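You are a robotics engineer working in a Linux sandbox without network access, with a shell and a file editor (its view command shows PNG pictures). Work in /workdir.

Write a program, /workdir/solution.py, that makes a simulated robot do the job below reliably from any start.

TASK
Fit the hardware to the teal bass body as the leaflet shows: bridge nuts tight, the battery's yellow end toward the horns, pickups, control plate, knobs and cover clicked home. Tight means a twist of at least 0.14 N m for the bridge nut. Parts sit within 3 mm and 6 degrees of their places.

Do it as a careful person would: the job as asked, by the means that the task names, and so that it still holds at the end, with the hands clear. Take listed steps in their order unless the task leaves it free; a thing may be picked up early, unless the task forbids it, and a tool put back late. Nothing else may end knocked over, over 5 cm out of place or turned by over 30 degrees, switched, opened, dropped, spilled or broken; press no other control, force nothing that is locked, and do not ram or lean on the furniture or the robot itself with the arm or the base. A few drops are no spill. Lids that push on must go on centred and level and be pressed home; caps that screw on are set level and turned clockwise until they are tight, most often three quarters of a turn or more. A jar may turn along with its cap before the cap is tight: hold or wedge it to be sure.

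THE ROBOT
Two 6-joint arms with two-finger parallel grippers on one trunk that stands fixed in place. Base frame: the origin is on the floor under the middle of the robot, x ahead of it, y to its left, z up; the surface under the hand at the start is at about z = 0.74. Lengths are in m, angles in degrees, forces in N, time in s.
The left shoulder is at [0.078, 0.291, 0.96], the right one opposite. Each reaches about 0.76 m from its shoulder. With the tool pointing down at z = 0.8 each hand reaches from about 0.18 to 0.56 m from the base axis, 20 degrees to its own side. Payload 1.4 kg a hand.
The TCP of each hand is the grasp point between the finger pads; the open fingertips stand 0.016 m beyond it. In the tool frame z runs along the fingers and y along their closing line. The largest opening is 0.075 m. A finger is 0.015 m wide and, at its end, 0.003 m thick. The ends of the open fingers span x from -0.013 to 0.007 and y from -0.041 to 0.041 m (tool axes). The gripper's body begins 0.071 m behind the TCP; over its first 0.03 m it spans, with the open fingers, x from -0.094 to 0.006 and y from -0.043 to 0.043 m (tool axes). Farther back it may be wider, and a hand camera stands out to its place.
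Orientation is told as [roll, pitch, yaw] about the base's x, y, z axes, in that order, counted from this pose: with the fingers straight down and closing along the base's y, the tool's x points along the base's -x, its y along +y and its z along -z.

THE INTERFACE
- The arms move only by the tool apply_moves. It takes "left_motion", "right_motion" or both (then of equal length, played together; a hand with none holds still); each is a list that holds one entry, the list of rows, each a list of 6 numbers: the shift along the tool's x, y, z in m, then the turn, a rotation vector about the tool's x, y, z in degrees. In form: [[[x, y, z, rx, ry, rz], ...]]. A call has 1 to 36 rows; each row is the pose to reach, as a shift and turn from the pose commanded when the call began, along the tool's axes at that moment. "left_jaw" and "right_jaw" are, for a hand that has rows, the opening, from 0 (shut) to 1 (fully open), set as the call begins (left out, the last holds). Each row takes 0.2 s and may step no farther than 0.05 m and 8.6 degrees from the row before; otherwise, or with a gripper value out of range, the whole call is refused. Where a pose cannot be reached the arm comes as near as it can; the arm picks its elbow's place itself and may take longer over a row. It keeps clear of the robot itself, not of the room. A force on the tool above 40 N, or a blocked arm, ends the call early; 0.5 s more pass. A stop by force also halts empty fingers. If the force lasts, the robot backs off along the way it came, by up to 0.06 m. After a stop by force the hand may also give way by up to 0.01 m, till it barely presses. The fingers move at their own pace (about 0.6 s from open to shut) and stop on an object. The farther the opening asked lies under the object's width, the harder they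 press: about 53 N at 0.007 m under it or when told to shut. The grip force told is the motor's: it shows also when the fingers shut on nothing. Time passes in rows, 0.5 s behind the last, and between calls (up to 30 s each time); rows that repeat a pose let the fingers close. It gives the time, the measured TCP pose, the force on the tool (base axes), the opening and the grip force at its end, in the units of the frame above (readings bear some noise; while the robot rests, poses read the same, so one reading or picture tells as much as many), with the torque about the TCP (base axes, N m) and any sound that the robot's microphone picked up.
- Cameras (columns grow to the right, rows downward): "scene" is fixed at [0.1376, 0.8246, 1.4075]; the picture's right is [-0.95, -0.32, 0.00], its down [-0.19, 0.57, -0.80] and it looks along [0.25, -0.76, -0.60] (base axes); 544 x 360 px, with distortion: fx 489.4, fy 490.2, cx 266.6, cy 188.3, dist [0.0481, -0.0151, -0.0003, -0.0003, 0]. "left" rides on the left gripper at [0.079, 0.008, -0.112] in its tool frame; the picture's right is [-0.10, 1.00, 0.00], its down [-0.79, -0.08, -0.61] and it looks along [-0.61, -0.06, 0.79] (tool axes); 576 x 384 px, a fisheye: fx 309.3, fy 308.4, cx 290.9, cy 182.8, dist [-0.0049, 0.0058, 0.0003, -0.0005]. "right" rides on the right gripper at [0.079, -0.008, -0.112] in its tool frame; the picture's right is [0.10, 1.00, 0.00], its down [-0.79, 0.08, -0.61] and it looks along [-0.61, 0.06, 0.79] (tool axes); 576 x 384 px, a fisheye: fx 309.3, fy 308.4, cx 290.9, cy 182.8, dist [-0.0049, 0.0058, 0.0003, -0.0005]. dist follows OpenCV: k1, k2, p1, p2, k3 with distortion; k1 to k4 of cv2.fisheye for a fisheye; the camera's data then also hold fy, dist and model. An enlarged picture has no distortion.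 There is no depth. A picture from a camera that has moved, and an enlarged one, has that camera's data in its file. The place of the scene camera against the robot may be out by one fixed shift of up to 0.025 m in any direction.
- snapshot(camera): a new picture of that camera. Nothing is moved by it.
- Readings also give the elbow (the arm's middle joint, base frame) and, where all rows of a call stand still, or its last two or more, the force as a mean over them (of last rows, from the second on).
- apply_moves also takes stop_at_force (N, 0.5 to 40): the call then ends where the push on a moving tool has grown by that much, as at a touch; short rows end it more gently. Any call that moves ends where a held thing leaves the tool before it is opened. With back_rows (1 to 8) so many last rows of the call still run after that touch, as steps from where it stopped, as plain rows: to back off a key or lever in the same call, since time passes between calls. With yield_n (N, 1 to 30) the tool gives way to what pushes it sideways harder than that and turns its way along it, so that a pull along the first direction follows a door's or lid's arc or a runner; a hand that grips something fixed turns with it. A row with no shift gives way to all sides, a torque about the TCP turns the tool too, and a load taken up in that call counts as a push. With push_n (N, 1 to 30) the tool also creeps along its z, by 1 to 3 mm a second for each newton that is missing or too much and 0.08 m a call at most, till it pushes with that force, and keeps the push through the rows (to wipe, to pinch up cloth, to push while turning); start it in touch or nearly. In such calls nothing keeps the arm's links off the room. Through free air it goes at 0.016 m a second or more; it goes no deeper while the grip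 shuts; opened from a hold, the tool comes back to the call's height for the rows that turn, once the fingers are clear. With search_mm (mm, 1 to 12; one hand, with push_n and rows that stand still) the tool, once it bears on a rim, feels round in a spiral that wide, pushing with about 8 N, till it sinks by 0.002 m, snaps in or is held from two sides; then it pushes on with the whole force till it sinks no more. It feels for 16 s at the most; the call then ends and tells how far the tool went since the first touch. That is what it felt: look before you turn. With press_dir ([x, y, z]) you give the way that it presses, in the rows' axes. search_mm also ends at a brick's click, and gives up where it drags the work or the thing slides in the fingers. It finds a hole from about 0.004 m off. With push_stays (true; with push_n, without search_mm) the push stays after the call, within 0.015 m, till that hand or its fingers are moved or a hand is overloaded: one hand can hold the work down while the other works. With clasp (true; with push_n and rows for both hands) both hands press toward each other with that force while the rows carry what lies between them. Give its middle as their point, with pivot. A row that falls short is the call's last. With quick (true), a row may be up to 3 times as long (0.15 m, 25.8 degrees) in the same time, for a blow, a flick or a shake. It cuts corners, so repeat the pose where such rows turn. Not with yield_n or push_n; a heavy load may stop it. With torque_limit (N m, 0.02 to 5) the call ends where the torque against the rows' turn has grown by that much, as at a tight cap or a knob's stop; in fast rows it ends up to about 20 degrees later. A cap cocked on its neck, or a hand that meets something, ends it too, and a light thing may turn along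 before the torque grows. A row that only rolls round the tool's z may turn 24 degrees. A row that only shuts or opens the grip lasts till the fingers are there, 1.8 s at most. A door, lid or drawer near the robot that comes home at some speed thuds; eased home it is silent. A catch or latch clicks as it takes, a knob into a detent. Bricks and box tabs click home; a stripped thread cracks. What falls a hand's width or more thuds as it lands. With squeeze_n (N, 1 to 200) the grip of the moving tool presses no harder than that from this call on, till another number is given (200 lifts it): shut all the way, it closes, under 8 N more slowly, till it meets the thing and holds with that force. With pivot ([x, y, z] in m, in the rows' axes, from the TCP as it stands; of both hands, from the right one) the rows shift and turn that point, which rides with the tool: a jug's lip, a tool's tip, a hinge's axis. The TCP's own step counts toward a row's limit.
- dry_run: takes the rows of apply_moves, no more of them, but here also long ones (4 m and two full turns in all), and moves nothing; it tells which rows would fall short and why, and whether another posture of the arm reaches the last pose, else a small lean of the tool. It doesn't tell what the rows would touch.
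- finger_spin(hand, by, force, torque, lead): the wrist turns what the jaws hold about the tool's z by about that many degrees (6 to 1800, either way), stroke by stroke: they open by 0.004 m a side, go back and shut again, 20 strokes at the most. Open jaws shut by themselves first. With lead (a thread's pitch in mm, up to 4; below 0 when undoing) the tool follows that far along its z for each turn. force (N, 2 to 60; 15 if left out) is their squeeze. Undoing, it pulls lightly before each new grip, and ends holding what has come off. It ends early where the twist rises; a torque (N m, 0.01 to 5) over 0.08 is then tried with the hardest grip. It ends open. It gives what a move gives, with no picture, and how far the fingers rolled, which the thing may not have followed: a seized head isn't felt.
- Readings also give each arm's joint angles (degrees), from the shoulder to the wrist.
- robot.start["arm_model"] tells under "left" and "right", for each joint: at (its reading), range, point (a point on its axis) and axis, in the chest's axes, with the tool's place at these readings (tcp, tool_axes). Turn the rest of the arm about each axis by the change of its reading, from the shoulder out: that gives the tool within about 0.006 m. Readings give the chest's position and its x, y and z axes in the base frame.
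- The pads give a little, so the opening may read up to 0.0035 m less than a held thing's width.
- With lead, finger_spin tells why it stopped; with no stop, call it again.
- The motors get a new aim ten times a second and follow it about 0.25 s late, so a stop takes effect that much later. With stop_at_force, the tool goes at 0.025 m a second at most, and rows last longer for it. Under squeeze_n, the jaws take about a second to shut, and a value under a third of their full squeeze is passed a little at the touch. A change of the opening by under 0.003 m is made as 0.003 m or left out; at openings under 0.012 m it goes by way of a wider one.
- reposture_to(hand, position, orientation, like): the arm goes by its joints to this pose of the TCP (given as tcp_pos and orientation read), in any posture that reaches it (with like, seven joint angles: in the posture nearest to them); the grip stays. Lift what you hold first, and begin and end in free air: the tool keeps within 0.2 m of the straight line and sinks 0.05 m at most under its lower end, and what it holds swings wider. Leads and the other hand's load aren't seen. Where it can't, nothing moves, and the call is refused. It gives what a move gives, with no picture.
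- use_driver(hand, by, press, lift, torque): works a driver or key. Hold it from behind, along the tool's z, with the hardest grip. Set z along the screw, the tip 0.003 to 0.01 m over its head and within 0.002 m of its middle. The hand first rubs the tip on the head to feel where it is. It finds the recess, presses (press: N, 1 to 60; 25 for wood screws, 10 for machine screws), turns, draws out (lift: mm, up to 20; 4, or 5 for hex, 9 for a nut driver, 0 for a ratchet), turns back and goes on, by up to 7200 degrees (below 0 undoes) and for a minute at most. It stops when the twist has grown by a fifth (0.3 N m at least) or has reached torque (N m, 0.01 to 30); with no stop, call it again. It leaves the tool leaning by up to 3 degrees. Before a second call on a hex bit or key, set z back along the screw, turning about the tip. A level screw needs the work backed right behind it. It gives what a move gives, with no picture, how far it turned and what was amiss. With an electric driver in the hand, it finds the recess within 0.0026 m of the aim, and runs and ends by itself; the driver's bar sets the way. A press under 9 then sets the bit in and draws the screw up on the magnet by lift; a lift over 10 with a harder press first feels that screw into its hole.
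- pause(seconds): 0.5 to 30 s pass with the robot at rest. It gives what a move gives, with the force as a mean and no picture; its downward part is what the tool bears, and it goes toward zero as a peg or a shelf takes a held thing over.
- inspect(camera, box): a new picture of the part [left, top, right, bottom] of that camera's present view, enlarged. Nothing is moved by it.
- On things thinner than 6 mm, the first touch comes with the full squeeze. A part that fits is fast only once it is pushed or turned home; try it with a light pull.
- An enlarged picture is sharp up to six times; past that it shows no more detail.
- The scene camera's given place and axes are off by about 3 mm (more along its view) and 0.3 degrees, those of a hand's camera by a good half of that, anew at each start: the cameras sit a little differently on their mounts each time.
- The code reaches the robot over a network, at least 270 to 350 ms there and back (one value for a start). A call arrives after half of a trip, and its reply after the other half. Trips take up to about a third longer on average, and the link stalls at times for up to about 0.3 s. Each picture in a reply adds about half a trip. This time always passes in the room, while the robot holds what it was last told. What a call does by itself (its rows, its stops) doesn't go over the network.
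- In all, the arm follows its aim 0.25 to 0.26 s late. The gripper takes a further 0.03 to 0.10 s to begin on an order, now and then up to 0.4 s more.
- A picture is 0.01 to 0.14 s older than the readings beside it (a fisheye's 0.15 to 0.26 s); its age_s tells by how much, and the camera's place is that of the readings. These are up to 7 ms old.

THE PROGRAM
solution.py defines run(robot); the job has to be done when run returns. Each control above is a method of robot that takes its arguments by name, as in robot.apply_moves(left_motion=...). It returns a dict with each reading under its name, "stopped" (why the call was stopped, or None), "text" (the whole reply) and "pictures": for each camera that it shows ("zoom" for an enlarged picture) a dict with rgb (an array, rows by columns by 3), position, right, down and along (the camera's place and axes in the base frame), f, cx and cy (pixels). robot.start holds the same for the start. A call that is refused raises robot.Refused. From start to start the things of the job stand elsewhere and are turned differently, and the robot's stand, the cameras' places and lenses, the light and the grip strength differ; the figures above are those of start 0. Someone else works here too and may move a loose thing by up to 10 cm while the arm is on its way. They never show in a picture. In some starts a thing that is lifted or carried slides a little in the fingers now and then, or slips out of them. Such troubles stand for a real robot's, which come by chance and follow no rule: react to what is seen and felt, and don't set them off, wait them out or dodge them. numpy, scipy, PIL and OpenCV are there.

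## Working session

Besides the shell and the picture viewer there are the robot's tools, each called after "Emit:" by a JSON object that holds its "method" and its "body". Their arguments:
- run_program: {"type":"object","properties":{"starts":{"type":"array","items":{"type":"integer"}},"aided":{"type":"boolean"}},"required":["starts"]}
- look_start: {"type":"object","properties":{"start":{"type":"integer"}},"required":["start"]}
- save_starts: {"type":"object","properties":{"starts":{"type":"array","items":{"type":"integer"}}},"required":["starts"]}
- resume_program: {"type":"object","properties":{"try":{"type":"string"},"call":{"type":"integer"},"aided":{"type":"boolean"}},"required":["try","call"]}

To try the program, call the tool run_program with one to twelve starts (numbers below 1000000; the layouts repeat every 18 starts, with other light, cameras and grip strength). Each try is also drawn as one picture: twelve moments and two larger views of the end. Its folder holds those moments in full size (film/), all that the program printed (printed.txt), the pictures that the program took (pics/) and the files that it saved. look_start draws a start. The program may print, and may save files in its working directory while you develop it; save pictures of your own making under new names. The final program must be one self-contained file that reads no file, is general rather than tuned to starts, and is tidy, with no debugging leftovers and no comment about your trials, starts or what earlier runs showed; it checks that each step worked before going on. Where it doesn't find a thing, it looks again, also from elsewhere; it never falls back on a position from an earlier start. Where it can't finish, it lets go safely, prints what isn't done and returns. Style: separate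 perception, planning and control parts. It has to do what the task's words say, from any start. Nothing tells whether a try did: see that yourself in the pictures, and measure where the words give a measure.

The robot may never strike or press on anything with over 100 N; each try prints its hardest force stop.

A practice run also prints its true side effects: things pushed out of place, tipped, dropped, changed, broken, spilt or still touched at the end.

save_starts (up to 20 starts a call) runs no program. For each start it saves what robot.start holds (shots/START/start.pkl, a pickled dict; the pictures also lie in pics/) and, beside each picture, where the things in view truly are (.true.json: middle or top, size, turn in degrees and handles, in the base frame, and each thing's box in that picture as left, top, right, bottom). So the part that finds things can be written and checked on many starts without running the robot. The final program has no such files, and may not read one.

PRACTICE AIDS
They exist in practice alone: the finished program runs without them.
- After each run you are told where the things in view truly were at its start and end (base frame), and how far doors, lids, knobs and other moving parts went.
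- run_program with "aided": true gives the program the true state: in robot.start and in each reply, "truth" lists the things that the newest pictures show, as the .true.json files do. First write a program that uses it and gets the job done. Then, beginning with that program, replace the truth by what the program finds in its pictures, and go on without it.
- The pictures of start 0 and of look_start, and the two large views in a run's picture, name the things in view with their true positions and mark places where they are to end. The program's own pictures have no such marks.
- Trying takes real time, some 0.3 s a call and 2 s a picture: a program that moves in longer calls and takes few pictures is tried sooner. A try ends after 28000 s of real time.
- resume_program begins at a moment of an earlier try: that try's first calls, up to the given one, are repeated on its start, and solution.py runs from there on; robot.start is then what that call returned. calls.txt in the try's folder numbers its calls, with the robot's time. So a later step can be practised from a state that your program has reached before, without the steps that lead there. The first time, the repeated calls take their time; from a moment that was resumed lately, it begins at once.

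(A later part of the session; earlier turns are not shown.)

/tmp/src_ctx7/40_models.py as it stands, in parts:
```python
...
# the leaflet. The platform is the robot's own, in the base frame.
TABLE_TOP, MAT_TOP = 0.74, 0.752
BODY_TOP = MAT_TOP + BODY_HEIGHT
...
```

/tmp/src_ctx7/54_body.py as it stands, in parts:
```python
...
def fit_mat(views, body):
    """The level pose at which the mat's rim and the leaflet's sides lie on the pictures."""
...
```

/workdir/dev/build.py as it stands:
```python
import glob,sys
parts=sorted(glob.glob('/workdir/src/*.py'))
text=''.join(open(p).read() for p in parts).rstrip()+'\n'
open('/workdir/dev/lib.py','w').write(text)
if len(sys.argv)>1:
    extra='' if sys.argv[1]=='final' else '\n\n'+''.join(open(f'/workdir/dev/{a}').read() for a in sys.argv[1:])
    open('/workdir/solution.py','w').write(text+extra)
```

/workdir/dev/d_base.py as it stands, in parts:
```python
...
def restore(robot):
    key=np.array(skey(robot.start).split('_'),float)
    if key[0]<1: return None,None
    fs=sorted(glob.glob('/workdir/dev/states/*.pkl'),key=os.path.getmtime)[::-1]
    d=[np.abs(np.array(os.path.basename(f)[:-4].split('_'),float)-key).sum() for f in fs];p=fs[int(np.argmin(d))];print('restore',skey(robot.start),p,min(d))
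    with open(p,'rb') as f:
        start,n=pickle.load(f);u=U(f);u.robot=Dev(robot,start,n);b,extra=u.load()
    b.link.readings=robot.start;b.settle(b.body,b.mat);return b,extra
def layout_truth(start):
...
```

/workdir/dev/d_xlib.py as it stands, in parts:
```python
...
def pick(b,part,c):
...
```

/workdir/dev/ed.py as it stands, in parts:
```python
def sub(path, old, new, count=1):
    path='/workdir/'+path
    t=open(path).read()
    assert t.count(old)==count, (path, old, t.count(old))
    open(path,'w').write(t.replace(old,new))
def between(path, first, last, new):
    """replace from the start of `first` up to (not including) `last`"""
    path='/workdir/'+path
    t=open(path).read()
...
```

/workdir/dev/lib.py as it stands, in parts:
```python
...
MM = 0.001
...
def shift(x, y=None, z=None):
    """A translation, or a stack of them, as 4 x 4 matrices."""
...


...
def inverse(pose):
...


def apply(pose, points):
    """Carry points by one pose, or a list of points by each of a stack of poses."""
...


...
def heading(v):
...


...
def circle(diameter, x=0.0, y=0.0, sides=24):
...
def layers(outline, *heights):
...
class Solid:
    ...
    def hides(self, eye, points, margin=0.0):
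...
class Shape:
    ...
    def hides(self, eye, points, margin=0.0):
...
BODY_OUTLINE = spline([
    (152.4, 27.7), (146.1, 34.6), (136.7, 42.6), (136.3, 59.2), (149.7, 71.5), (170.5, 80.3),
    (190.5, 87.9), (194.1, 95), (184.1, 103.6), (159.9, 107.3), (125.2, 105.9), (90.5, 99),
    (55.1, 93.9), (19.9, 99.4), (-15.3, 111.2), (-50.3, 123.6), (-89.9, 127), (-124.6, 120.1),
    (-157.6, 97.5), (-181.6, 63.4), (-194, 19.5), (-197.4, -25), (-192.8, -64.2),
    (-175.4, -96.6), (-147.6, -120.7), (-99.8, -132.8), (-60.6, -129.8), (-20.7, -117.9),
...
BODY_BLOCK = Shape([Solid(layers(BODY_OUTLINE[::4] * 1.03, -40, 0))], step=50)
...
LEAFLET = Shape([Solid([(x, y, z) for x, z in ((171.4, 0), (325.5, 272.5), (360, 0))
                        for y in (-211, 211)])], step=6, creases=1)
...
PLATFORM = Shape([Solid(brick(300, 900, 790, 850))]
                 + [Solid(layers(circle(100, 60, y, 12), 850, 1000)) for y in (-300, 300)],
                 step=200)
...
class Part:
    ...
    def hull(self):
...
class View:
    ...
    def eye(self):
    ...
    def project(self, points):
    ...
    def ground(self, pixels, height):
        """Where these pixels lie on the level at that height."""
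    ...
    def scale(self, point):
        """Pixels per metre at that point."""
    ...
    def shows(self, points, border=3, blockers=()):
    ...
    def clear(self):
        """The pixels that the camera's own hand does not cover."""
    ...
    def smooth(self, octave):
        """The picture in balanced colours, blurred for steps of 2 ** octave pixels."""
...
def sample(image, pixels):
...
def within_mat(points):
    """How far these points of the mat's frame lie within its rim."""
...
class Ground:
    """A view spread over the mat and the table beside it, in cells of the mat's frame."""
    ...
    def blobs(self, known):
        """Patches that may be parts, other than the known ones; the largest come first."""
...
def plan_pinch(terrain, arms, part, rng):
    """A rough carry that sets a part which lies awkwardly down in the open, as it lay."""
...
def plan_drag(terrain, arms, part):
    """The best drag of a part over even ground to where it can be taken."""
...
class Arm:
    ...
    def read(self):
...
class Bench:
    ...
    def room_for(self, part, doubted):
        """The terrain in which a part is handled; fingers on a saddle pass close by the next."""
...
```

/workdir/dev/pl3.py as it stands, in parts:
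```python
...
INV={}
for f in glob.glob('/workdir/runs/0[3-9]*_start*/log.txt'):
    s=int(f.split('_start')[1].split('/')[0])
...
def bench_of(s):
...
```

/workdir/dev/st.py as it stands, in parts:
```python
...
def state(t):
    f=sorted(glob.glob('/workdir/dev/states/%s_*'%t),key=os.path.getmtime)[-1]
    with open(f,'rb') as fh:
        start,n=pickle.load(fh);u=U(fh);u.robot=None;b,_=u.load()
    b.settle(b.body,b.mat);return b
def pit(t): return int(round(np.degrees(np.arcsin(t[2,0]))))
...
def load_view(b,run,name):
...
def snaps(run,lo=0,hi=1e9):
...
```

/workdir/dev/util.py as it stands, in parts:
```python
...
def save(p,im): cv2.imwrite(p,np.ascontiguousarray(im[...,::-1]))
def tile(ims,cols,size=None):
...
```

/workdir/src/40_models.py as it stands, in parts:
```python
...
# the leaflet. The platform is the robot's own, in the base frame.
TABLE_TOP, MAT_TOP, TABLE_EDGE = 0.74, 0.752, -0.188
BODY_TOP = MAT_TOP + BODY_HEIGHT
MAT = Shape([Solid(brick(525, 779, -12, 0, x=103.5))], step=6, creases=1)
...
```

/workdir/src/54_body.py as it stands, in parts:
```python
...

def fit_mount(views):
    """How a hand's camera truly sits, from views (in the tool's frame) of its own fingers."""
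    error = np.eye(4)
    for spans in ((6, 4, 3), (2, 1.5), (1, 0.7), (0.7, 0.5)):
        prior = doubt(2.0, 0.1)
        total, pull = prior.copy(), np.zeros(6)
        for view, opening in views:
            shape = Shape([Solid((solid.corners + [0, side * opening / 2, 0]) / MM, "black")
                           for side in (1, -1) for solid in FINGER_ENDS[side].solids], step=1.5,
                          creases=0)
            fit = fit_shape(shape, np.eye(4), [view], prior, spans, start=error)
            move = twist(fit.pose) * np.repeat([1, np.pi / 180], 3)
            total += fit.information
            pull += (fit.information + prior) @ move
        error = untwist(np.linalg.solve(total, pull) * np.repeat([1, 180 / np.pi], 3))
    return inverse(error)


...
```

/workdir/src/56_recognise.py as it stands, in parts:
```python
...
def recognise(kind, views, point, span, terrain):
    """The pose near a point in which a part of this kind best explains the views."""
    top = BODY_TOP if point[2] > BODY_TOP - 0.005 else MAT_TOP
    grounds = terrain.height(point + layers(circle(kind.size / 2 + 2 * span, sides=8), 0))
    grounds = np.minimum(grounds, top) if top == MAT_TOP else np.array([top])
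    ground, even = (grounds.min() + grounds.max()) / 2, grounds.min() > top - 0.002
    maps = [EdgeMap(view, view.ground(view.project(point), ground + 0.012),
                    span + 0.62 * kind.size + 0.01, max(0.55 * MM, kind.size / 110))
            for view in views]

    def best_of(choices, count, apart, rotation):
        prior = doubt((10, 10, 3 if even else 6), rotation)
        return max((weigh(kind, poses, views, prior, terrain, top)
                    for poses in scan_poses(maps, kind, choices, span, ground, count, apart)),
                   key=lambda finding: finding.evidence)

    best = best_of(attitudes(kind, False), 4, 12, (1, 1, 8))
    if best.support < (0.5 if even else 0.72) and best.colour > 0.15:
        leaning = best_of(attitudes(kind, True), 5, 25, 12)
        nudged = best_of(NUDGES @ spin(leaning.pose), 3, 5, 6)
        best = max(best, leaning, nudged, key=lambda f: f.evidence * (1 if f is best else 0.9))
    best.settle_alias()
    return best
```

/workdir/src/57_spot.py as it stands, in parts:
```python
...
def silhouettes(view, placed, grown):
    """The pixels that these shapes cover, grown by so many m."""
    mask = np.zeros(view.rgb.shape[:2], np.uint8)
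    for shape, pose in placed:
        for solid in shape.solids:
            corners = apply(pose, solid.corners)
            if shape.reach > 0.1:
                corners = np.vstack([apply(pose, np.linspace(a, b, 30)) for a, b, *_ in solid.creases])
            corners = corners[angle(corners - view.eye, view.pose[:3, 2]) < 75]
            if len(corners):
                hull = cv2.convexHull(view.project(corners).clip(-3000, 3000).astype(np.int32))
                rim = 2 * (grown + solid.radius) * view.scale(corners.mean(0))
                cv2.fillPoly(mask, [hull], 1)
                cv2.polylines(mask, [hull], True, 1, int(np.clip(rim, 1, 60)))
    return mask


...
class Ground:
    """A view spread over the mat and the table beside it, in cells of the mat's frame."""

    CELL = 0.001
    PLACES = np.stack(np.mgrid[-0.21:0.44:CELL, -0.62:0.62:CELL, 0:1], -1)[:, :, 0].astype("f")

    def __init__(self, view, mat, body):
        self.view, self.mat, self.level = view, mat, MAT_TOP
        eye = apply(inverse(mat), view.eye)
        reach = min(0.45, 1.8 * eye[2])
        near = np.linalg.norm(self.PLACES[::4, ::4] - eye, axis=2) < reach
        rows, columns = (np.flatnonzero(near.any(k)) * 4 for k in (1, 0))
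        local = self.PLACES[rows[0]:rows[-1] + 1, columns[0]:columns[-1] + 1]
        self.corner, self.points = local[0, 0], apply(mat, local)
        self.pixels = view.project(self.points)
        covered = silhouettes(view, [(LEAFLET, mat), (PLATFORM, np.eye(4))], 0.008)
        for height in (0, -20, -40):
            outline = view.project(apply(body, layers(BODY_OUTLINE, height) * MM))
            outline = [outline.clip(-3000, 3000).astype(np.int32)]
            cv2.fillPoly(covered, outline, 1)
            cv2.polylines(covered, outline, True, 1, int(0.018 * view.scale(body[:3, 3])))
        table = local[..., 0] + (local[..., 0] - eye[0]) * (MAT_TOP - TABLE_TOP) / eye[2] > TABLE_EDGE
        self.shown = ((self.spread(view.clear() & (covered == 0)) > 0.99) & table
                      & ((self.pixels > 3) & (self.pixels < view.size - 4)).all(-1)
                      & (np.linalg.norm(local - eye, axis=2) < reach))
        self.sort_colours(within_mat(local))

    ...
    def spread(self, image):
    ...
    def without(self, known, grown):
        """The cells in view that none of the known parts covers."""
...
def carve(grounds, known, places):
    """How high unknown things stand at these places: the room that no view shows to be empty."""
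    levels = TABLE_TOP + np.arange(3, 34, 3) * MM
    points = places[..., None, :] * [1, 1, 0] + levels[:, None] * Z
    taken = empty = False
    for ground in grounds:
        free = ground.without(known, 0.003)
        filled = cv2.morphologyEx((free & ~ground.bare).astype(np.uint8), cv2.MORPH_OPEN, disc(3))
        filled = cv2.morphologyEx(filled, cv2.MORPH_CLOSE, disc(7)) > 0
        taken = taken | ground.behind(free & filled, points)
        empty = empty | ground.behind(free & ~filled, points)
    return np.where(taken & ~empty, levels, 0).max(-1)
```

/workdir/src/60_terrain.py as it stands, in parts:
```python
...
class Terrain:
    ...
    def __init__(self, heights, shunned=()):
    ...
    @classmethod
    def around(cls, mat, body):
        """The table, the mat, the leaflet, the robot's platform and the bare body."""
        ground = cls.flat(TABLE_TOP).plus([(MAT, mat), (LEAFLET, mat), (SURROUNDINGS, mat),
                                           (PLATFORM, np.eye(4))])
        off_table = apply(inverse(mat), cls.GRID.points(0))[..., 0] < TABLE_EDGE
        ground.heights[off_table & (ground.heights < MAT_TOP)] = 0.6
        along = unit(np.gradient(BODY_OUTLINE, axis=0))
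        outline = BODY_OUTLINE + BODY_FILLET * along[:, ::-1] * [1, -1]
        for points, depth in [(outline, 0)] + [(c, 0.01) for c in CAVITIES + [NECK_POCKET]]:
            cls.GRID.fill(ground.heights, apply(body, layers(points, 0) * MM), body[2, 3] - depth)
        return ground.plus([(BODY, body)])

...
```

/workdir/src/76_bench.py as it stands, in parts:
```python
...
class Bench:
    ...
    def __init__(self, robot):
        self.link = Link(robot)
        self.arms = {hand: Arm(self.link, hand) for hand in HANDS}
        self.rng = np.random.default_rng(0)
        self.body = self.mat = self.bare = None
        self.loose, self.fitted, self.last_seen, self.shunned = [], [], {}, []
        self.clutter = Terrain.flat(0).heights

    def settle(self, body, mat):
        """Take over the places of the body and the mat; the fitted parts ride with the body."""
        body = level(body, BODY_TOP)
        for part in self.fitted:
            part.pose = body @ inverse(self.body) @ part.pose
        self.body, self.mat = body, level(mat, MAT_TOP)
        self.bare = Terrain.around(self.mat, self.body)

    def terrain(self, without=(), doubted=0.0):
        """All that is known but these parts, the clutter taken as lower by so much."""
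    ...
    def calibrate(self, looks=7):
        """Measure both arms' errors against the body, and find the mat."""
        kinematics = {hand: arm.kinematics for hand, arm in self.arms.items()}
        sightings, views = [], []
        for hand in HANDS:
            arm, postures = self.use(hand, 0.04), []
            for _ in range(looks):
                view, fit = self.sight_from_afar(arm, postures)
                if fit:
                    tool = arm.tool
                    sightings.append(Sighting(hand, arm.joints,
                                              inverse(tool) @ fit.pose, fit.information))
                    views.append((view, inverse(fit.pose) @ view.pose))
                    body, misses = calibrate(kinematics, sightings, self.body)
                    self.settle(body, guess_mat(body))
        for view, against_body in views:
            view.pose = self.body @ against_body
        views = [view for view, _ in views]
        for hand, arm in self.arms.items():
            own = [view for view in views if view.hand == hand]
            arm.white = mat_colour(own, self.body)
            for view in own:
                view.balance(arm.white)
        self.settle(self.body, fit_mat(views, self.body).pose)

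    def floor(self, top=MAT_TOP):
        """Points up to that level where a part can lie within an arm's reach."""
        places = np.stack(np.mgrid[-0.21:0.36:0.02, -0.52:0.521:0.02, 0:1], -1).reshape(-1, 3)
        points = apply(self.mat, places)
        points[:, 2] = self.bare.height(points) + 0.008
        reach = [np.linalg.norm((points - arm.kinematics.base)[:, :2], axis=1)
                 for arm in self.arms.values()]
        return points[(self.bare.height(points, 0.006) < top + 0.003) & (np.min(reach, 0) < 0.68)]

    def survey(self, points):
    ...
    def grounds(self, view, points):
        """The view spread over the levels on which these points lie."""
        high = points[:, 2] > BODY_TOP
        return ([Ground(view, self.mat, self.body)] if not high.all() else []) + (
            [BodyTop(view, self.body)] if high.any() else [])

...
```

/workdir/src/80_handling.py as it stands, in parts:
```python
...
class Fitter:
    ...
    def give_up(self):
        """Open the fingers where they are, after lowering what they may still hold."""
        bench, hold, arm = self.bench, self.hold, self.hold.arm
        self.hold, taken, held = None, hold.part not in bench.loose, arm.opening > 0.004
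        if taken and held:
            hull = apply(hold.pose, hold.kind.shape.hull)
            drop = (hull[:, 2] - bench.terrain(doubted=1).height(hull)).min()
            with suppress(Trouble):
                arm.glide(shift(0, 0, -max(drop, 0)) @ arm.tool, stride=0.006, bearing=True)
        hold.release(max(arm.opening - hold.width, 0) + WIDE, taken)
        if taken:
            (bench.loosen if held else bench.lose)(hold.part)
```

```bash
cd /workdir && python3 dev/build.py && cd dev && cat > sp1.py <<'E'
from st import *
run,t,tgt=sys.argv[1],sys.argv[2],np.array([float(x) for x in sys.argv[3:5]]+[750])*MM
b=state(t);ims=[]
for n in snaps(run,47,int(sys.argv[5]) if len(sys.argv)>5 else 60):
    v=load_view(b,run,n);px=v.project(tgt);ok=v.shows(tgt[None],3,[(PLATFORM,np.eye(4),0)])[0]
    print(n,(v.eye*1e3).round(),px.round(),ok)
    if ok:
        g=Ground(v,b.mat,b.body);near=np.linalg.norm(g.points-tgt,axis=2)<.07
        if not near.any(): continue
        r,c=np.nonzero(near);sl=(slice(r.min(),r.max()),slice(c.min(),c.max()))
        col=sample(v.rgb,g.pixels)[sl];m=np.dstack([g.pale[sl]*255,g.shown[sl]*120,g.yellow[sl]*255]).astype(np.uint8)
        raw=v.rgb.copy();cv2.circle(raw,tuple(px.astype(int).tolist()),22,(255,0,255),1)
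        ims.append(np.hstack([raw,cv2.resize(col,(384,384)),cv2.resize(m,(384,384),interpolation=0)]))
        print([(x.sort,(x.point*1e3).round(),int(x.length*1e3),x.cut) for x in g.blobs([]) if np.linalg.norm(x.point-tgt)<.07])
save('/tmp/a.png',np.vstack(ims))
E
export OMP_NUM_THREADS=1; python3 sp1.py 038_start46 456.2 210 -264 75
```

```text
047_right [ 498.  -98. 1090.] [557. 126.] True
[]
050_right [ 372. -181.  992.] [645. 273.] False
053_right [159. -14. 986.] [128. -85.] False
055_right [ 315. -306. 1021.] [461. -39.] False
058_right [ 203.  -96. 1027.] [ 20. 401.] False
060_right [ 397. -120. 1039.] [-92. 138.] False
064_right [ 432. -405. 1048.] [44. 70.] True
[]
067_right [ 319. -294. 1014.] [352. -46.] False
069_right [ 477. -429. 1013.] [458. 329.] False
073_right [ 420. -245. 1005.] [146. 136.] True
[]
```

View /tmp/a.png

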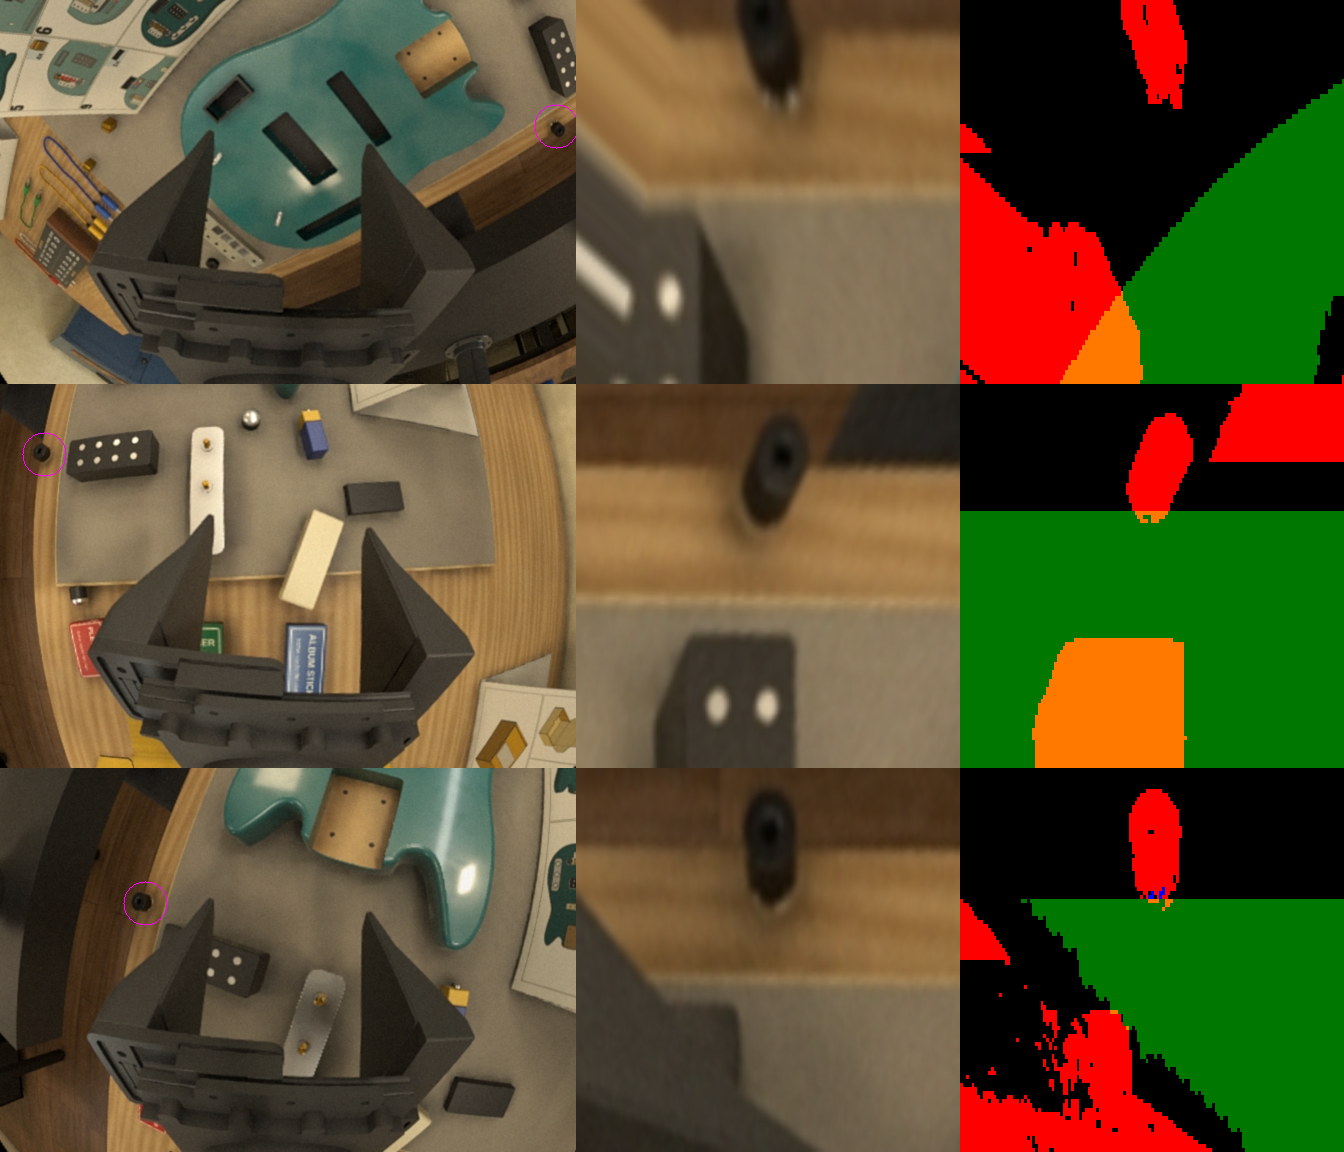

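```bash
cd /workdir/dev && cat > sp2.py <<'E'
from st import *
import re
ims=[]
for run in sorted(glob.glob('/workdir/runs/03[58]_start*')):
    t=re.search(r'CHECKPOINT inventory call (\d+) t ([\d.]+)',open(run+'/log.txt').read());b=state(t[2]);run=os.path.basename(run)
    F=b.mat@shift(0,0,-.012);xs=np.arange(-.30,-.12,.002);ys=np.arange(-.6,.6,.002)
    P=apply(F,np.stack(np.meshgrid(xs,ys,[0],indexing='ij'),-1)[:,:,0]);best=np.full(P.shape[:2],9.);im=np.zeros(P.shape,np.uint8)
    for n in snaps(run,5,int(t[1])):
        v=load_view(b,run,n);px=v.project(P)
        ok=v.shows(P.reshape(-1,3),3,[(PLATFORM,np.eye(4),0.003),(BODY_BLOCK,b.body,0)]).reshape(P.shape[:2])
        d=np.where(ok,np.linalg.norm(P-v.eye,axis=2),9);m=d<best;best[m]=d[m];im[m]=sample(v.rgb,px)[m]
    im=(255*(im/255)**.7).astype(np.uint8)
    for x,c in((-.188,(255,0,255)),(-.21,(0,255,255))): im[int((x+.3)/.002),::8]=c
    cv2.putText(im,run[4:]+' %.0f %.0f %.1f'%(*b.mat[:2,3]*1e3,heading(b.mat[:3,0])),(3,12),0,.4,(255,255,0));ims.append(im)
save('/tmp/a.png',tile(ims,2))
E
export OMP_NUM_THREADS=1; python3 sp2.py
```

```text
(no output)
```

View /tmp/a.png

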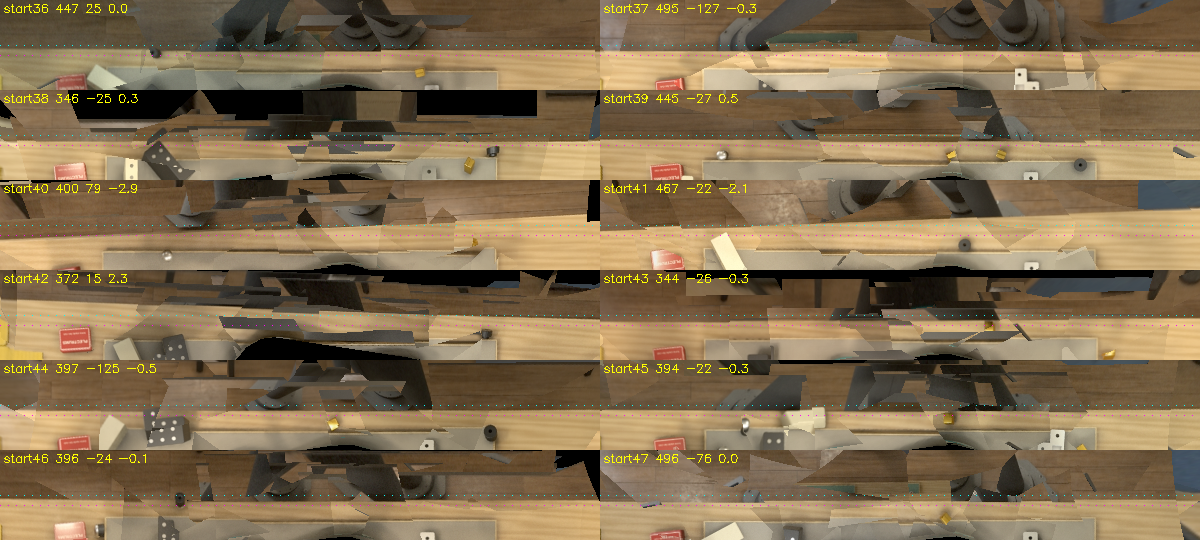

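```bash
cd /workdir/dev && cat ed.py && cat > e1.py <<'E'
from ed import *
sub('../src/40_models.py','TABLE_TOP, MAT_TOP, TABLE_EDGE = 0.74, 0.752, -0.188','TABLE_TOP, MAT_TOP = 0.74, 0.752')
sub('../src/54_body.py','''def fit_mount(views):''','''def find_brink(views, mat, body):
    """The base's x at which the table's bright wood ends in front of the mat."""
    xs = apply(mat, MAT.hull)[:, 0].min() - np.arange(0.006, 0.09, MM)
    points = np.stack(np.meshgrid(xs, mat[1, 3] + np.arange(-0.55, 0.55, 0.005), TABLE_TOP,
                                  indexing="ij"), -1)[:, :, 0]
    blockers = [(PLATFORM, np.eye(4), 0.012), (BODY_BLOCK, body, 0.005)]
    drop = 0.0
    for view in views:
        light = np.log(sample(view.smooth(0), view.project(points)) + 4).mean(2)
        shown = view.shows(points.reshape(-1, 3), 3, blockers).reshape(light.shape)
        drop += (np.clip(light[:-6] - light[6:], -0.5, 0.5) * shown[:-6] * shown[6:]).sum(1)
    return xs[3 + np.argmax(drop)]


def fit_mount(views):''')
sub('../src/57_spot.py','def __init__(self, view, mat, body):\n        self.view, self.mat, self.level','def __init__(self, view, mat, body, brink):\n        self.view, self.mat, self.level')
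sub('../src/57_spot.py','''        table = local[..., 0] + (local[..., 0] - eye[0]) * (MAT_TOP - TABLE_TOP) / eye[2] > TABLE_EDGE
''','''        ahead = self.points[..., 0]
        table = ahead + (ahead - view.eye[0]) * (MAT_TOP - TABLE_TOP) / eye[2] > brink + 0.002
''')
sub('../src/57_spot.py','np.mgrid[-0.21:0.44:CELL','np.mgrid[-0.25:0.44:CELL')
sub('../src/60_terrain.py','def around(cls, mat, body):','def around(cls, mat, body, brink):')
sub('../src/60_terrain.py','''        off_table = apply(inverse(mat), cls.GRID.points(0))[..., 0] < TABLE_EDGE
''','''        off_table = cls.GRID.points(0)[..., 0] < brink - 0.004
''')
sub('../src/76_bench.py','''        self.body = self.mat = self.bare = None
''','''        self.body = self.mat = self.bare = None
        self.brink = 0.0
''')
sub('../src/76_bench.py','Terrain.around(self.mat, self.body)','Terrain.around(self.mat, self.body, self.brink)')
sub('../src/76_bench.py','''        self.settle(self.body, fit_mat(views, self.body).pose)
''','''        mat = fit_mat(views, self.body).pose
        self.brink = find_brink(views, mat, self.body)
        self.settle(self.body, mat)
''')
sub('../src/76_bench.py','Ground(view, self.mat, self.body)','Ground(view, self.mat, self.body, self.brink)',2)
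E
python3 e1.py; cd .. && python3 dev/build.py && cd dev && sed -i 's/    b.settle(b.body,b.mat);return b$/    vars(b).setdefault("brink",b.mat[0,3]-.198);b.settle(b.body,b.mat);return b/' st.py && sed -i 's/b.link.readings=robot.start;b.settle/b.link.readings=robot.start;vars(b).setdefault("brink",b.mat[0,3]-.198);b.settle/' d_base.py && cat > sp3.py <<'E'
from st import *
import re
ims=[]
for run in sorted(glob.glob('/workdir/runs/03[58]_start*')):
    t=re.search(r'CHECKPOINT set_up call (\d+) t ([\d.]+)',open(run+'/log.txt').read());b=state(t[2]);run=os.path.basename(run)
    vs=[load_view(b,run,n) for n in snaps(run,3,int(t[1]))]
    e=find_brink(vs,b.mat,b.body);print(run,len(vs),'%.0f'%(e*1e3),'%.0f'%((e-b.mat[0,3])*1e3),['%.0f'%(find_brink(vs[k::3],b.mat,b.body)*1e3) for k in range(3)])
E
export OMP_NUM_THREADS=1; python3 sp3.py
```

```text
def sub(path, old, new, count=1):
    path='/workdir/'+path
    t=open(path).read()
    assert t.count(old)==count, (path, old, t.count(old))
    open(path,'w').write(t.replace(old,new))
def between(path, first, last, new):
    """replace from the start of `first` up to (not including) `last`"""
    path='/workdir/'+path
    t=open(path).read()
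    assert t.count(first)==1, (path, first, t.count(first))
    a=t.index(first);b=len(t) if last is None else t.index(last,a)
    open(path,'w').write(t[:a]+new+t[b:])Traceback (most recent call last):
  File "/workdir/dev/e1.py", line 2, in <module>
    sub('../src/40_models.py','TABLE_TOP, MAT_TOP, TABLE_EDGE = 0.74, 0.752, -0.188','TABLE_TOP, MAT_TOP = 0.74, 0.752')
    ~~~^^^^^^^^^^^^^^^^^^^^^^^^^^^^^^^^^^^^^^^^^^^^^^^^^^^^^^^^^^^^^^^^^^^^^^^^^^^^^^^^^^^^^^^^^^^^^^^^^^^^^^^^^^^^^^^^^
  File "/workdir/dev/ed.py", line 3, in sub
    t=open(path).read()
      ~~~~^^^^^^
FileNotFoundError: [Errno 2] No such file or directory: '/workdir/../src/40_models.py'
Traceback (most recent call last):
  File "/workdir/dev/sp3.py", line 7, in <module>
    e=find_brink(vs,b.mat,b.body);print(run,len(vs),'%.0f'%(e*1e3),'%.0f'%((e-b.mat[0,3])*1e3),['%.0f'%(find_brink(vs[k::3],b.mat,b.body)*1e3) for k in range(3)])
      ^^^^^^^^^^
NameError: name 'find_brink' is not defined
```

```bash
cd /workdir/dev && sed -i "s#'../src/#'src/#" e1.py && python3 e1.py; cd .. && python3 dev/build.py && cd dev; export OMP_NUM_THREADS=1; python3 sp3.py
```

```text
035_start36 8 249 -198 ['247', '249', '249']
035_start37 9 297 -198 ['297', '298', '296']
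035_start38 9 149 -197 ['146', '149', '149']
035_start39 8 246 -199 ['247', '246', '245']
035_start40 10 195 -204 ['195', '195', '196']
035_start41 9 247 -220 ['247', '246', '248']
038_start42 10 152 -220 ['168', '154', '149']
038_start43 8 146 -198 ['145', '146', '149']
038_start44 10 197 -200 ['199', '197', '197']
038_start45 8 196 -198 ['196', '196', '195']
038_start46 8 198 -198 ['199', '198', '200']
038_start47 9 297 -198 ['297', '297', '298']
```

```bash
cd /workdir/dev && sed -i 's/Ground(v,b.mat,b.body)/Ground(v,b.mat,b.body,b.brink)/' sp1.py; export OMP_NUM_THREADS=1; python3 sp1.py 038_start46 456.2 210 -264 75 | grep -A1 True; cp /tmp/a.png /tmp/b.png; python3 sp1.py 038_start43 416.1 168 158 140 | grep -A1 True
```

```text
047_right [ 498.  -98. 1090.] [557. 126.] True
[]
--
064_right [ 432. -405. 1048.] [44. 70.] True
[('pale', array([ 220., -268.,  760.]), 13, np.True_)]
067_right [ 319. -294. 1014.] [352. -46.] False
--
073_right [ 420. -245. 1005.] [146. 136.] True
[('pale', array([ 221., -261.,  760.]), 8, np.True_)]
049_right [ 288. -228. 1057.] [321. 229.] True
[]
--
055_right [ 461. -196.  943.] [280. 233.] True
[]
--
083_left [ 383.  311. 1014.] [ 75. 316.] True
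[]
086_left [ 455.  299. 1007.] [530.  29.] True
[]
--
091_left [ 254.  249. 1039.] [217.  99.] True
[('pale', array([200.,  98., 760.]), 73, np.True_), ('broken', array([199.,  97., 760.]), 69, np.True_)]
093_left [ 485.  360. 1028.] [567.  61.] True
[]
```

View /tmp/a.png

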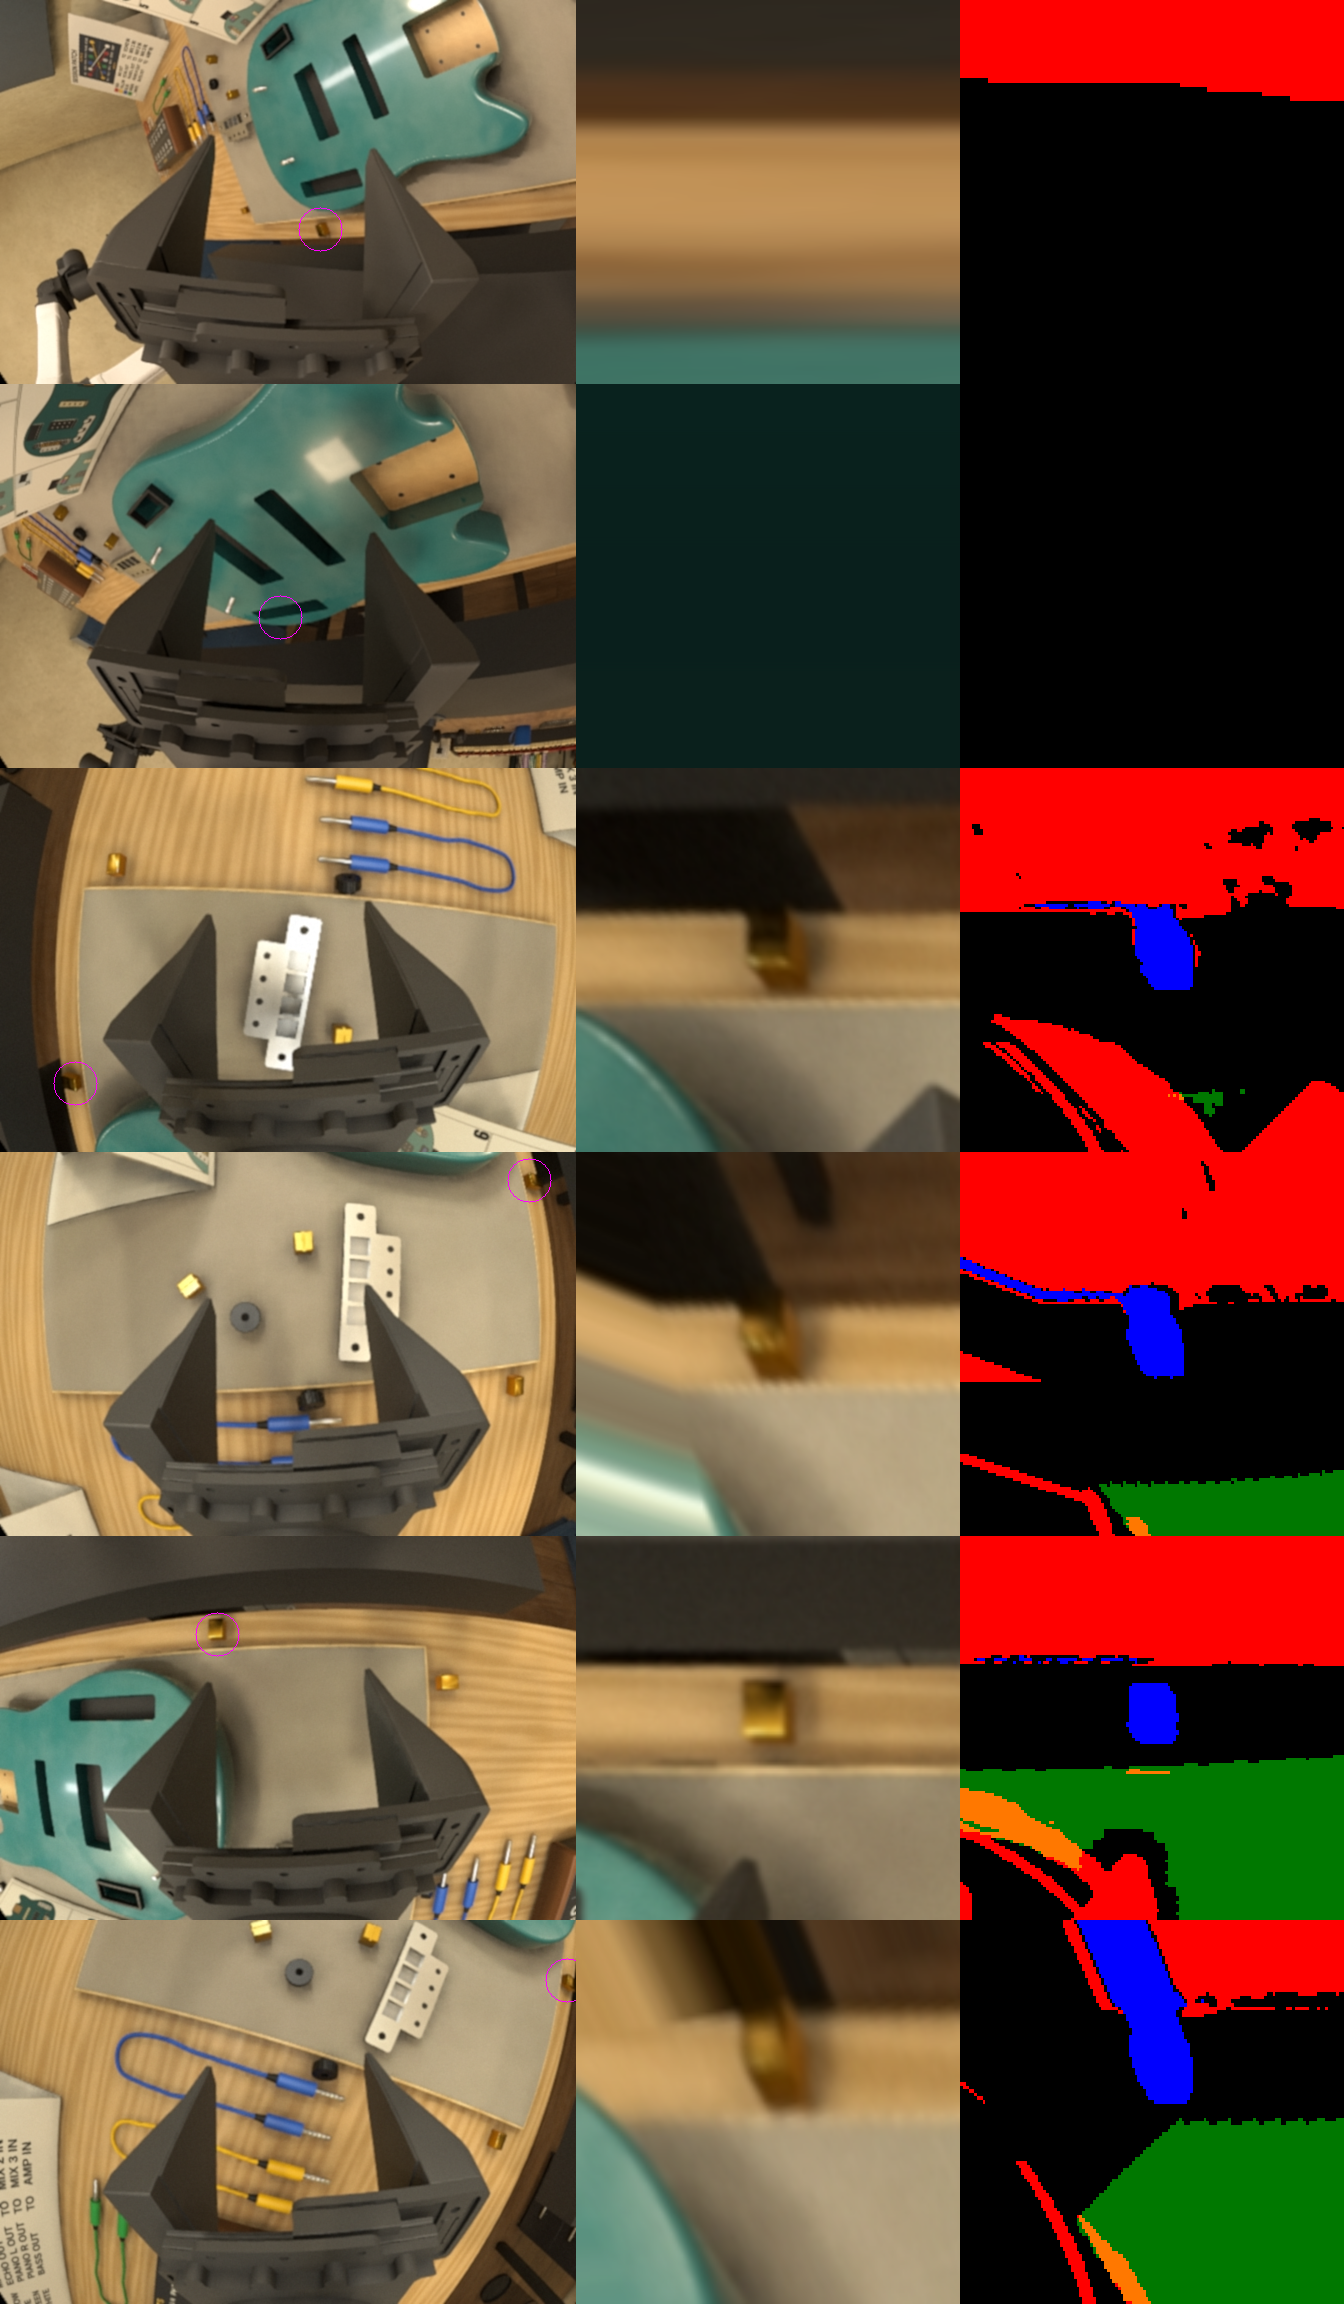

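```bash
cd /workdir/dev && cat > e2.py <<'E'
from ed import *
sub('src/57_spot.py','''            if shape.reach > 0.1:
                corners = np.vstack([apply(pose, np.linspace(a, b, 30)) for a, b, *_ in solid.creases])
''','')
between('src/57_spot.py','        covered = silhouettes(view, [(LEAFLET, mat)','        self.sort_colours','''        covered = np.zeros(view.rgb.shape[:2], np.uint8)
        for height in (0, -20, -40):
            outline = view.project(apply(body, layers(BODY_OUTLINE, height) * MM))
            outline = [outline.clip(-3000, 3000).astype(np.int32)]
            cv2.fillPoly(covered, outline, 1)
            cv2.polylines(covered, outline, True, 1, int(0.018 * view.scale(body[:3, 3])))
        coarse = local[::4, ::4].reshape(-1, 3)
        hidden = LEAFLET.hides(eye, coarse, 0.008) | PLATFORM.hides(view.eye, apply(mat, coarse), 0.006)
        hidden = np.kron(hidden.reshape(local[::4, ::4].shape[:2]), np.ones((4, 4), bool))
        ahead = self.points[..., 0]
        self.inland = ahead + (ahead - view.eye[0]) * (MAT_TOP - TABLE_TOP) / eye[2] - brink
        self.shown = ((self.spread(view.clear() & (covered == 0)) > 0.99) & (self.inland > -0.003)
                      & ((self.pixels > 3) & (self.pixels < view.size - 4)).all(-1)
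                      & (np.linalg.norm(local - eye, axis=2) < reach)
                      & ~hidden[:ahead.shape[0], :ahead.shape[1]])
''')
sub('src/57_spot.py','free = ground.without(known, 0.003)','free = ground.without(known, 0.003) & (ground.inland > 0.006)')
sub('src/56_recognise.py','grounds = np.minimum(grounds, top) if top == MAT_TOP else np.array([top])','grounds = np.clip(grounds, TABLE_TOP if top == MAT_TOP else top, top)')
sub('src/76_bench.py','np.mgrid[-0.21:0.36:0.02, -0.52','np.mgrid[-0.23:0.36:0.02, -0.52')
sub('src/76_bench.py','''        return points[(self.bare.height(points, 0.006) < top + 0.003) & (np.min(reach, 0) < 0.68)]''','''        return points[(self.bare.height(points, 0.006) < top + 0.003) & (np.min(reach, 0) < 0.68)
                      & (points[:, 0] > self.brink)]''')
sub('src/80_handling.py','''            drop = (hull[:, 2] - bench.terrain(doubted=1).height(hull)).min()''','''            drop = (hull[:, 2] - bench.terrain(doubted=1).height(hull).clip(TABLE_TOP)).min()''')
E
python3 e2.py; cd .. && python3 dev/build.py && cd dev; export OMP_NUM_THREADS=1; python3 sp1.py 038_start46 456.2 210 -264 75 | grep -A1 True;  python3 sp1.py 038_start43 416.1 168 158 140 | grep -A1 True
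```

```text
047_right [ 498.  -98. 1090.] [557. 126.] True
[]
--
064_right [ 432. -405. 1048.] [44. 70.] True
[('pale', array([ 217., -268.,  760.]), 18, np.True_)]
067_right [ 319. -294. 1014.] [352. -46.] False
--
073_right [ 420. -245. 1005.] [146. 136.] True
[('pale', array([ 218., -262.,  760.]), 15, np.True_)]
049_right [ 288. -228. 1057.] [321. 229.] True
[]
--
055_right [ 461. -196.  943.] [280. 233.] True
[]
--
083_left [ 383.  311. 1014.] [ 75. 316.] True
[('yellow', array([173., 166., 760.]), 24, np.True_)]
086_left [ 455.  299. 1007.] [530.  29.] True
[('yellow', array([178., 163., 760.]), 23, np.True_)]
089_left [ 385.  242. 1004.] [ 342. -200.] False
091_left [ 254.  249. 1039.] [217.  99.] True
[('pale', array([199.,  98., 760.]), 80, np.True_), ('broken', array([199.,  97., 760.]), 76, np.True_), ('yellow', array([165., 161., 760.]), 21, np.False_)]
093_left [ 485.  360. 1028.] [567.  61.] True
[]
```

```bash
cd /workdir/dev && cat pl3.py; sed -i 's/b.settle(/vars(b).update(brink=float(np.round((MATX-.198-.147)\/.05)*.05+.147)) if False else None;b.settle(/' /dev/null
```

```text
import sys;sys.path.insert(0,'/workdir/dev')
from st import *
from multiprocessing import Pool
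INV={}
for f in glob.glob('/workdir/runs/0[3-9]*_start*/log.txt'):
    s=int(f.split('_start')[1].split('/')[0])
    for l in open(f):
        if l.startswith('CHECKPOINT inventory') and s>35: INV[s%18]=l.split()[-1]
class FakeRobot:
    Refused=Exception
    def __init__(s,start): s.start=start
def bench_of(s):
    T=truth_of(s)
    if s in INV: b=state(INV[s])
    else:
        b=Bench(FakeRobot(start_of(s)));t=[t for t in T if t['name']=='bass body'][0]
        body=shift(*t['centre'][:2],BODY_TOP)@turn(Z,t['yaw'])@shift(.0016,.0029,0);b.settle(body,guess_mat(body))
    vars(b).setdefault('shunned',[])
    if any(t['name']=='bass body' for t in T):
        t=[t for t in T if t['name']=='bass body'][0]
        fix=b.body@shift(-.0016,-.0029,-.0095)@inverse(shift(*t['centre'][:2],.7825)@turn(Z,t['yaw']))
    for t in T+EXTRA.get(s,[]):
        k=TRUE_NAMES.get(t['name'])
        if k:
            c=apply(fix,t['centre'])
            if b.missing(k)>0 and not any(p.kind is k and np.linalg.norm(p.centre-c)<.015 for p in b.loose):
                b.loose.append(Part(k,grounded(k,fix@shift(t['centre'])@turn(Z,t['yaw'])@turn(X if k in(PLATE,KNOB,NUT) else Y,t['tilt'])@shift(-k.middle))))
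    return b
EXTRA={7:[dict(name='string saddle',centre=[.168,.158,.747],yaw=90,tilt=90)]}
def job(s):
    b=bench_of(s);f=Fitter(b);out=[];T0=time.time();J=Job.__new__(Job);J.bench=b
    for k in LEAFLET_ORDER:
        for _ in k.seats:
            n=J.next_seat(k);seat=b.body@k.seat(n)
            ps=[p for p in b.loose if p.kind is k]
            if not ps: b.fitted.append(Part(k,seat,number=n));out.append(k.name+' absent');continue
            p=min(ps,key=lambda p:angle(p.pose[:3,2],Z));line='%s%s T%d:'%(k.name[:9],(p.centre[:2]*1e3).round().astype(int),angle(p.pose[:3,2],Z));t0=time.time();bad=False
            for i in range(6):
                c=f.plan(p,seat)
                if not c: line+=' NONE';bad=True;break
                if isinstance(c,Drag): line+=' %sDRAG%.1f %s p%d y%d,'%(c.hand[0],c.risk,(c.move*1e3).round(),pit(c.pick),heading(c.pick[:3,0]));p.pose=shift(c.move)@p.pose;bad=True;continue
                line+=' %s%s%.0f/%.1f w%.0f %d>%d'%(c.hand[0],'R'*c.rough,c.cost,c.risk,c.width*1e3,pit(c.pick),pit(c.place));bad|=c.rough or c.risk>4
                if c.rest is None: break
                p.pose=c.rest;line+=' %s,'%('B' if p.hull[:,2].min()>.785 else 'M')
            b.loose.remove(p);b.fitted.append(Part(k,seat,number=n))
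            if i>1 or bad: out.append(line+' (%.0fs)'%(time.time()-t0))
    return '%d%s %.0fs: '%(s,'*'*(s in INV),time.time()-T0)+'\n     '.join(out)
if 'pl3' in sys.argv[0]:
    for s in map(int,sys.argv[1:]): print(job(s),flush=True)sed: couldn't edit /dev/null: not a regular file
```

```bash
cd /workdir/dev && sed -i 's/b.settle(body,guess_mat(body))/b.brink=guess_mat(body)[0,3]-.198;b.settle(body,guess_mat(body))/' pl3.py && cat > pl4.py <<'E'
from pl3 import *
for s in map(int,sys.argv[1:]):
    b=bench_of(s);arms={h:a.kinematics for h,a in b.arms.items()}
    for p in b.loose:
        if within_mat(apply(inverse(b.mat),p.centre))<0:
            t0=time.time();d=plan_drag(b.room_for(p,.005),arms,p);t1=time.time();c=plan_pinch(b.room_for(p,0),arms,p,b.rng)
            print(s,p.kind.name,(p.centre*1e3).round(),d and '%s %.1f %s p%d y%d'%(d.hand,d.risk,(d.move*1e3).round(),pit(d.pick),heading(d.pick[:3,0])),'%.1fs'%(t1-t0),c and '%.1f'%c.risk,'%.1fs'%(time.time()-t1),flush=True)
E
export OMP_NUM_THREADS=1; (timeout 250 python3 pl4.py 7 8 0 > /tmp/o1 2>&1 &) ; timeout 250 python3 pl4.py 10 14 4 > /tmp/o2 2>&1; sleep 5; cat /tmp/o1 /tmp/o2
```

```text
7 battery cover [ 503. -422.  756.] right 4.7 [-11. -28.   0.] p0 y75 2.7s 2.4 0.9s
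7 bridge nut [440. 374. 751.] left 4.2 [-6. 14.  0.] p0 y104 25.7s 1.7 1.6s
7 saddle [219. 388. 748.] left 4.2 [11. 11.  0.] p7 y-150 3.6s 2.1 1.7s
7 saddle [167. 157. 748.] None 0.7s None 1.5s
8 battery cover [ 539. -519.  757.] right 5.2 [-21. -21.   0.] p15 y45 1.8s 2.5 0.8s
8 saddle [221. -55. 747.] right 4.5 [-11. -28.   0.] p-7 y-105 1.2s 3.0 2.5s
8 saddle [453. 263. 762.] None 0.0s 1.9 2.4s
0 saddle [289. 264. 762.] None 0.0s 1.8 3.2s
10 knob [ 266. -423.  750.] right 4.4 [ -6. -14.   0.] p0 y149 23.7s 1.9 1.5s
10 saddle [434. 387. 747.] left 4.3 [-15.   0.   0.] p0 y104 5.2s 2.1 1.7s
10 knob [ 209. -263.  750.] right 4.3 [ 0. 15.  0.] p7 y-165 5.0s 1.9 2.0s
14 saddle [181. 147. 748.] None 0.9s 2.2 2.6s
14 battery cover [ 470. -464.  756.] right 4.7 [-11. -28.   0.] p0 y-120 2.8s 2.3 1.1s
4 bridge nut [568. 460. 759.] left 5.2 [ -6. -14.   0.] p-22 y-165 7.2s 2.1 1.2s
```

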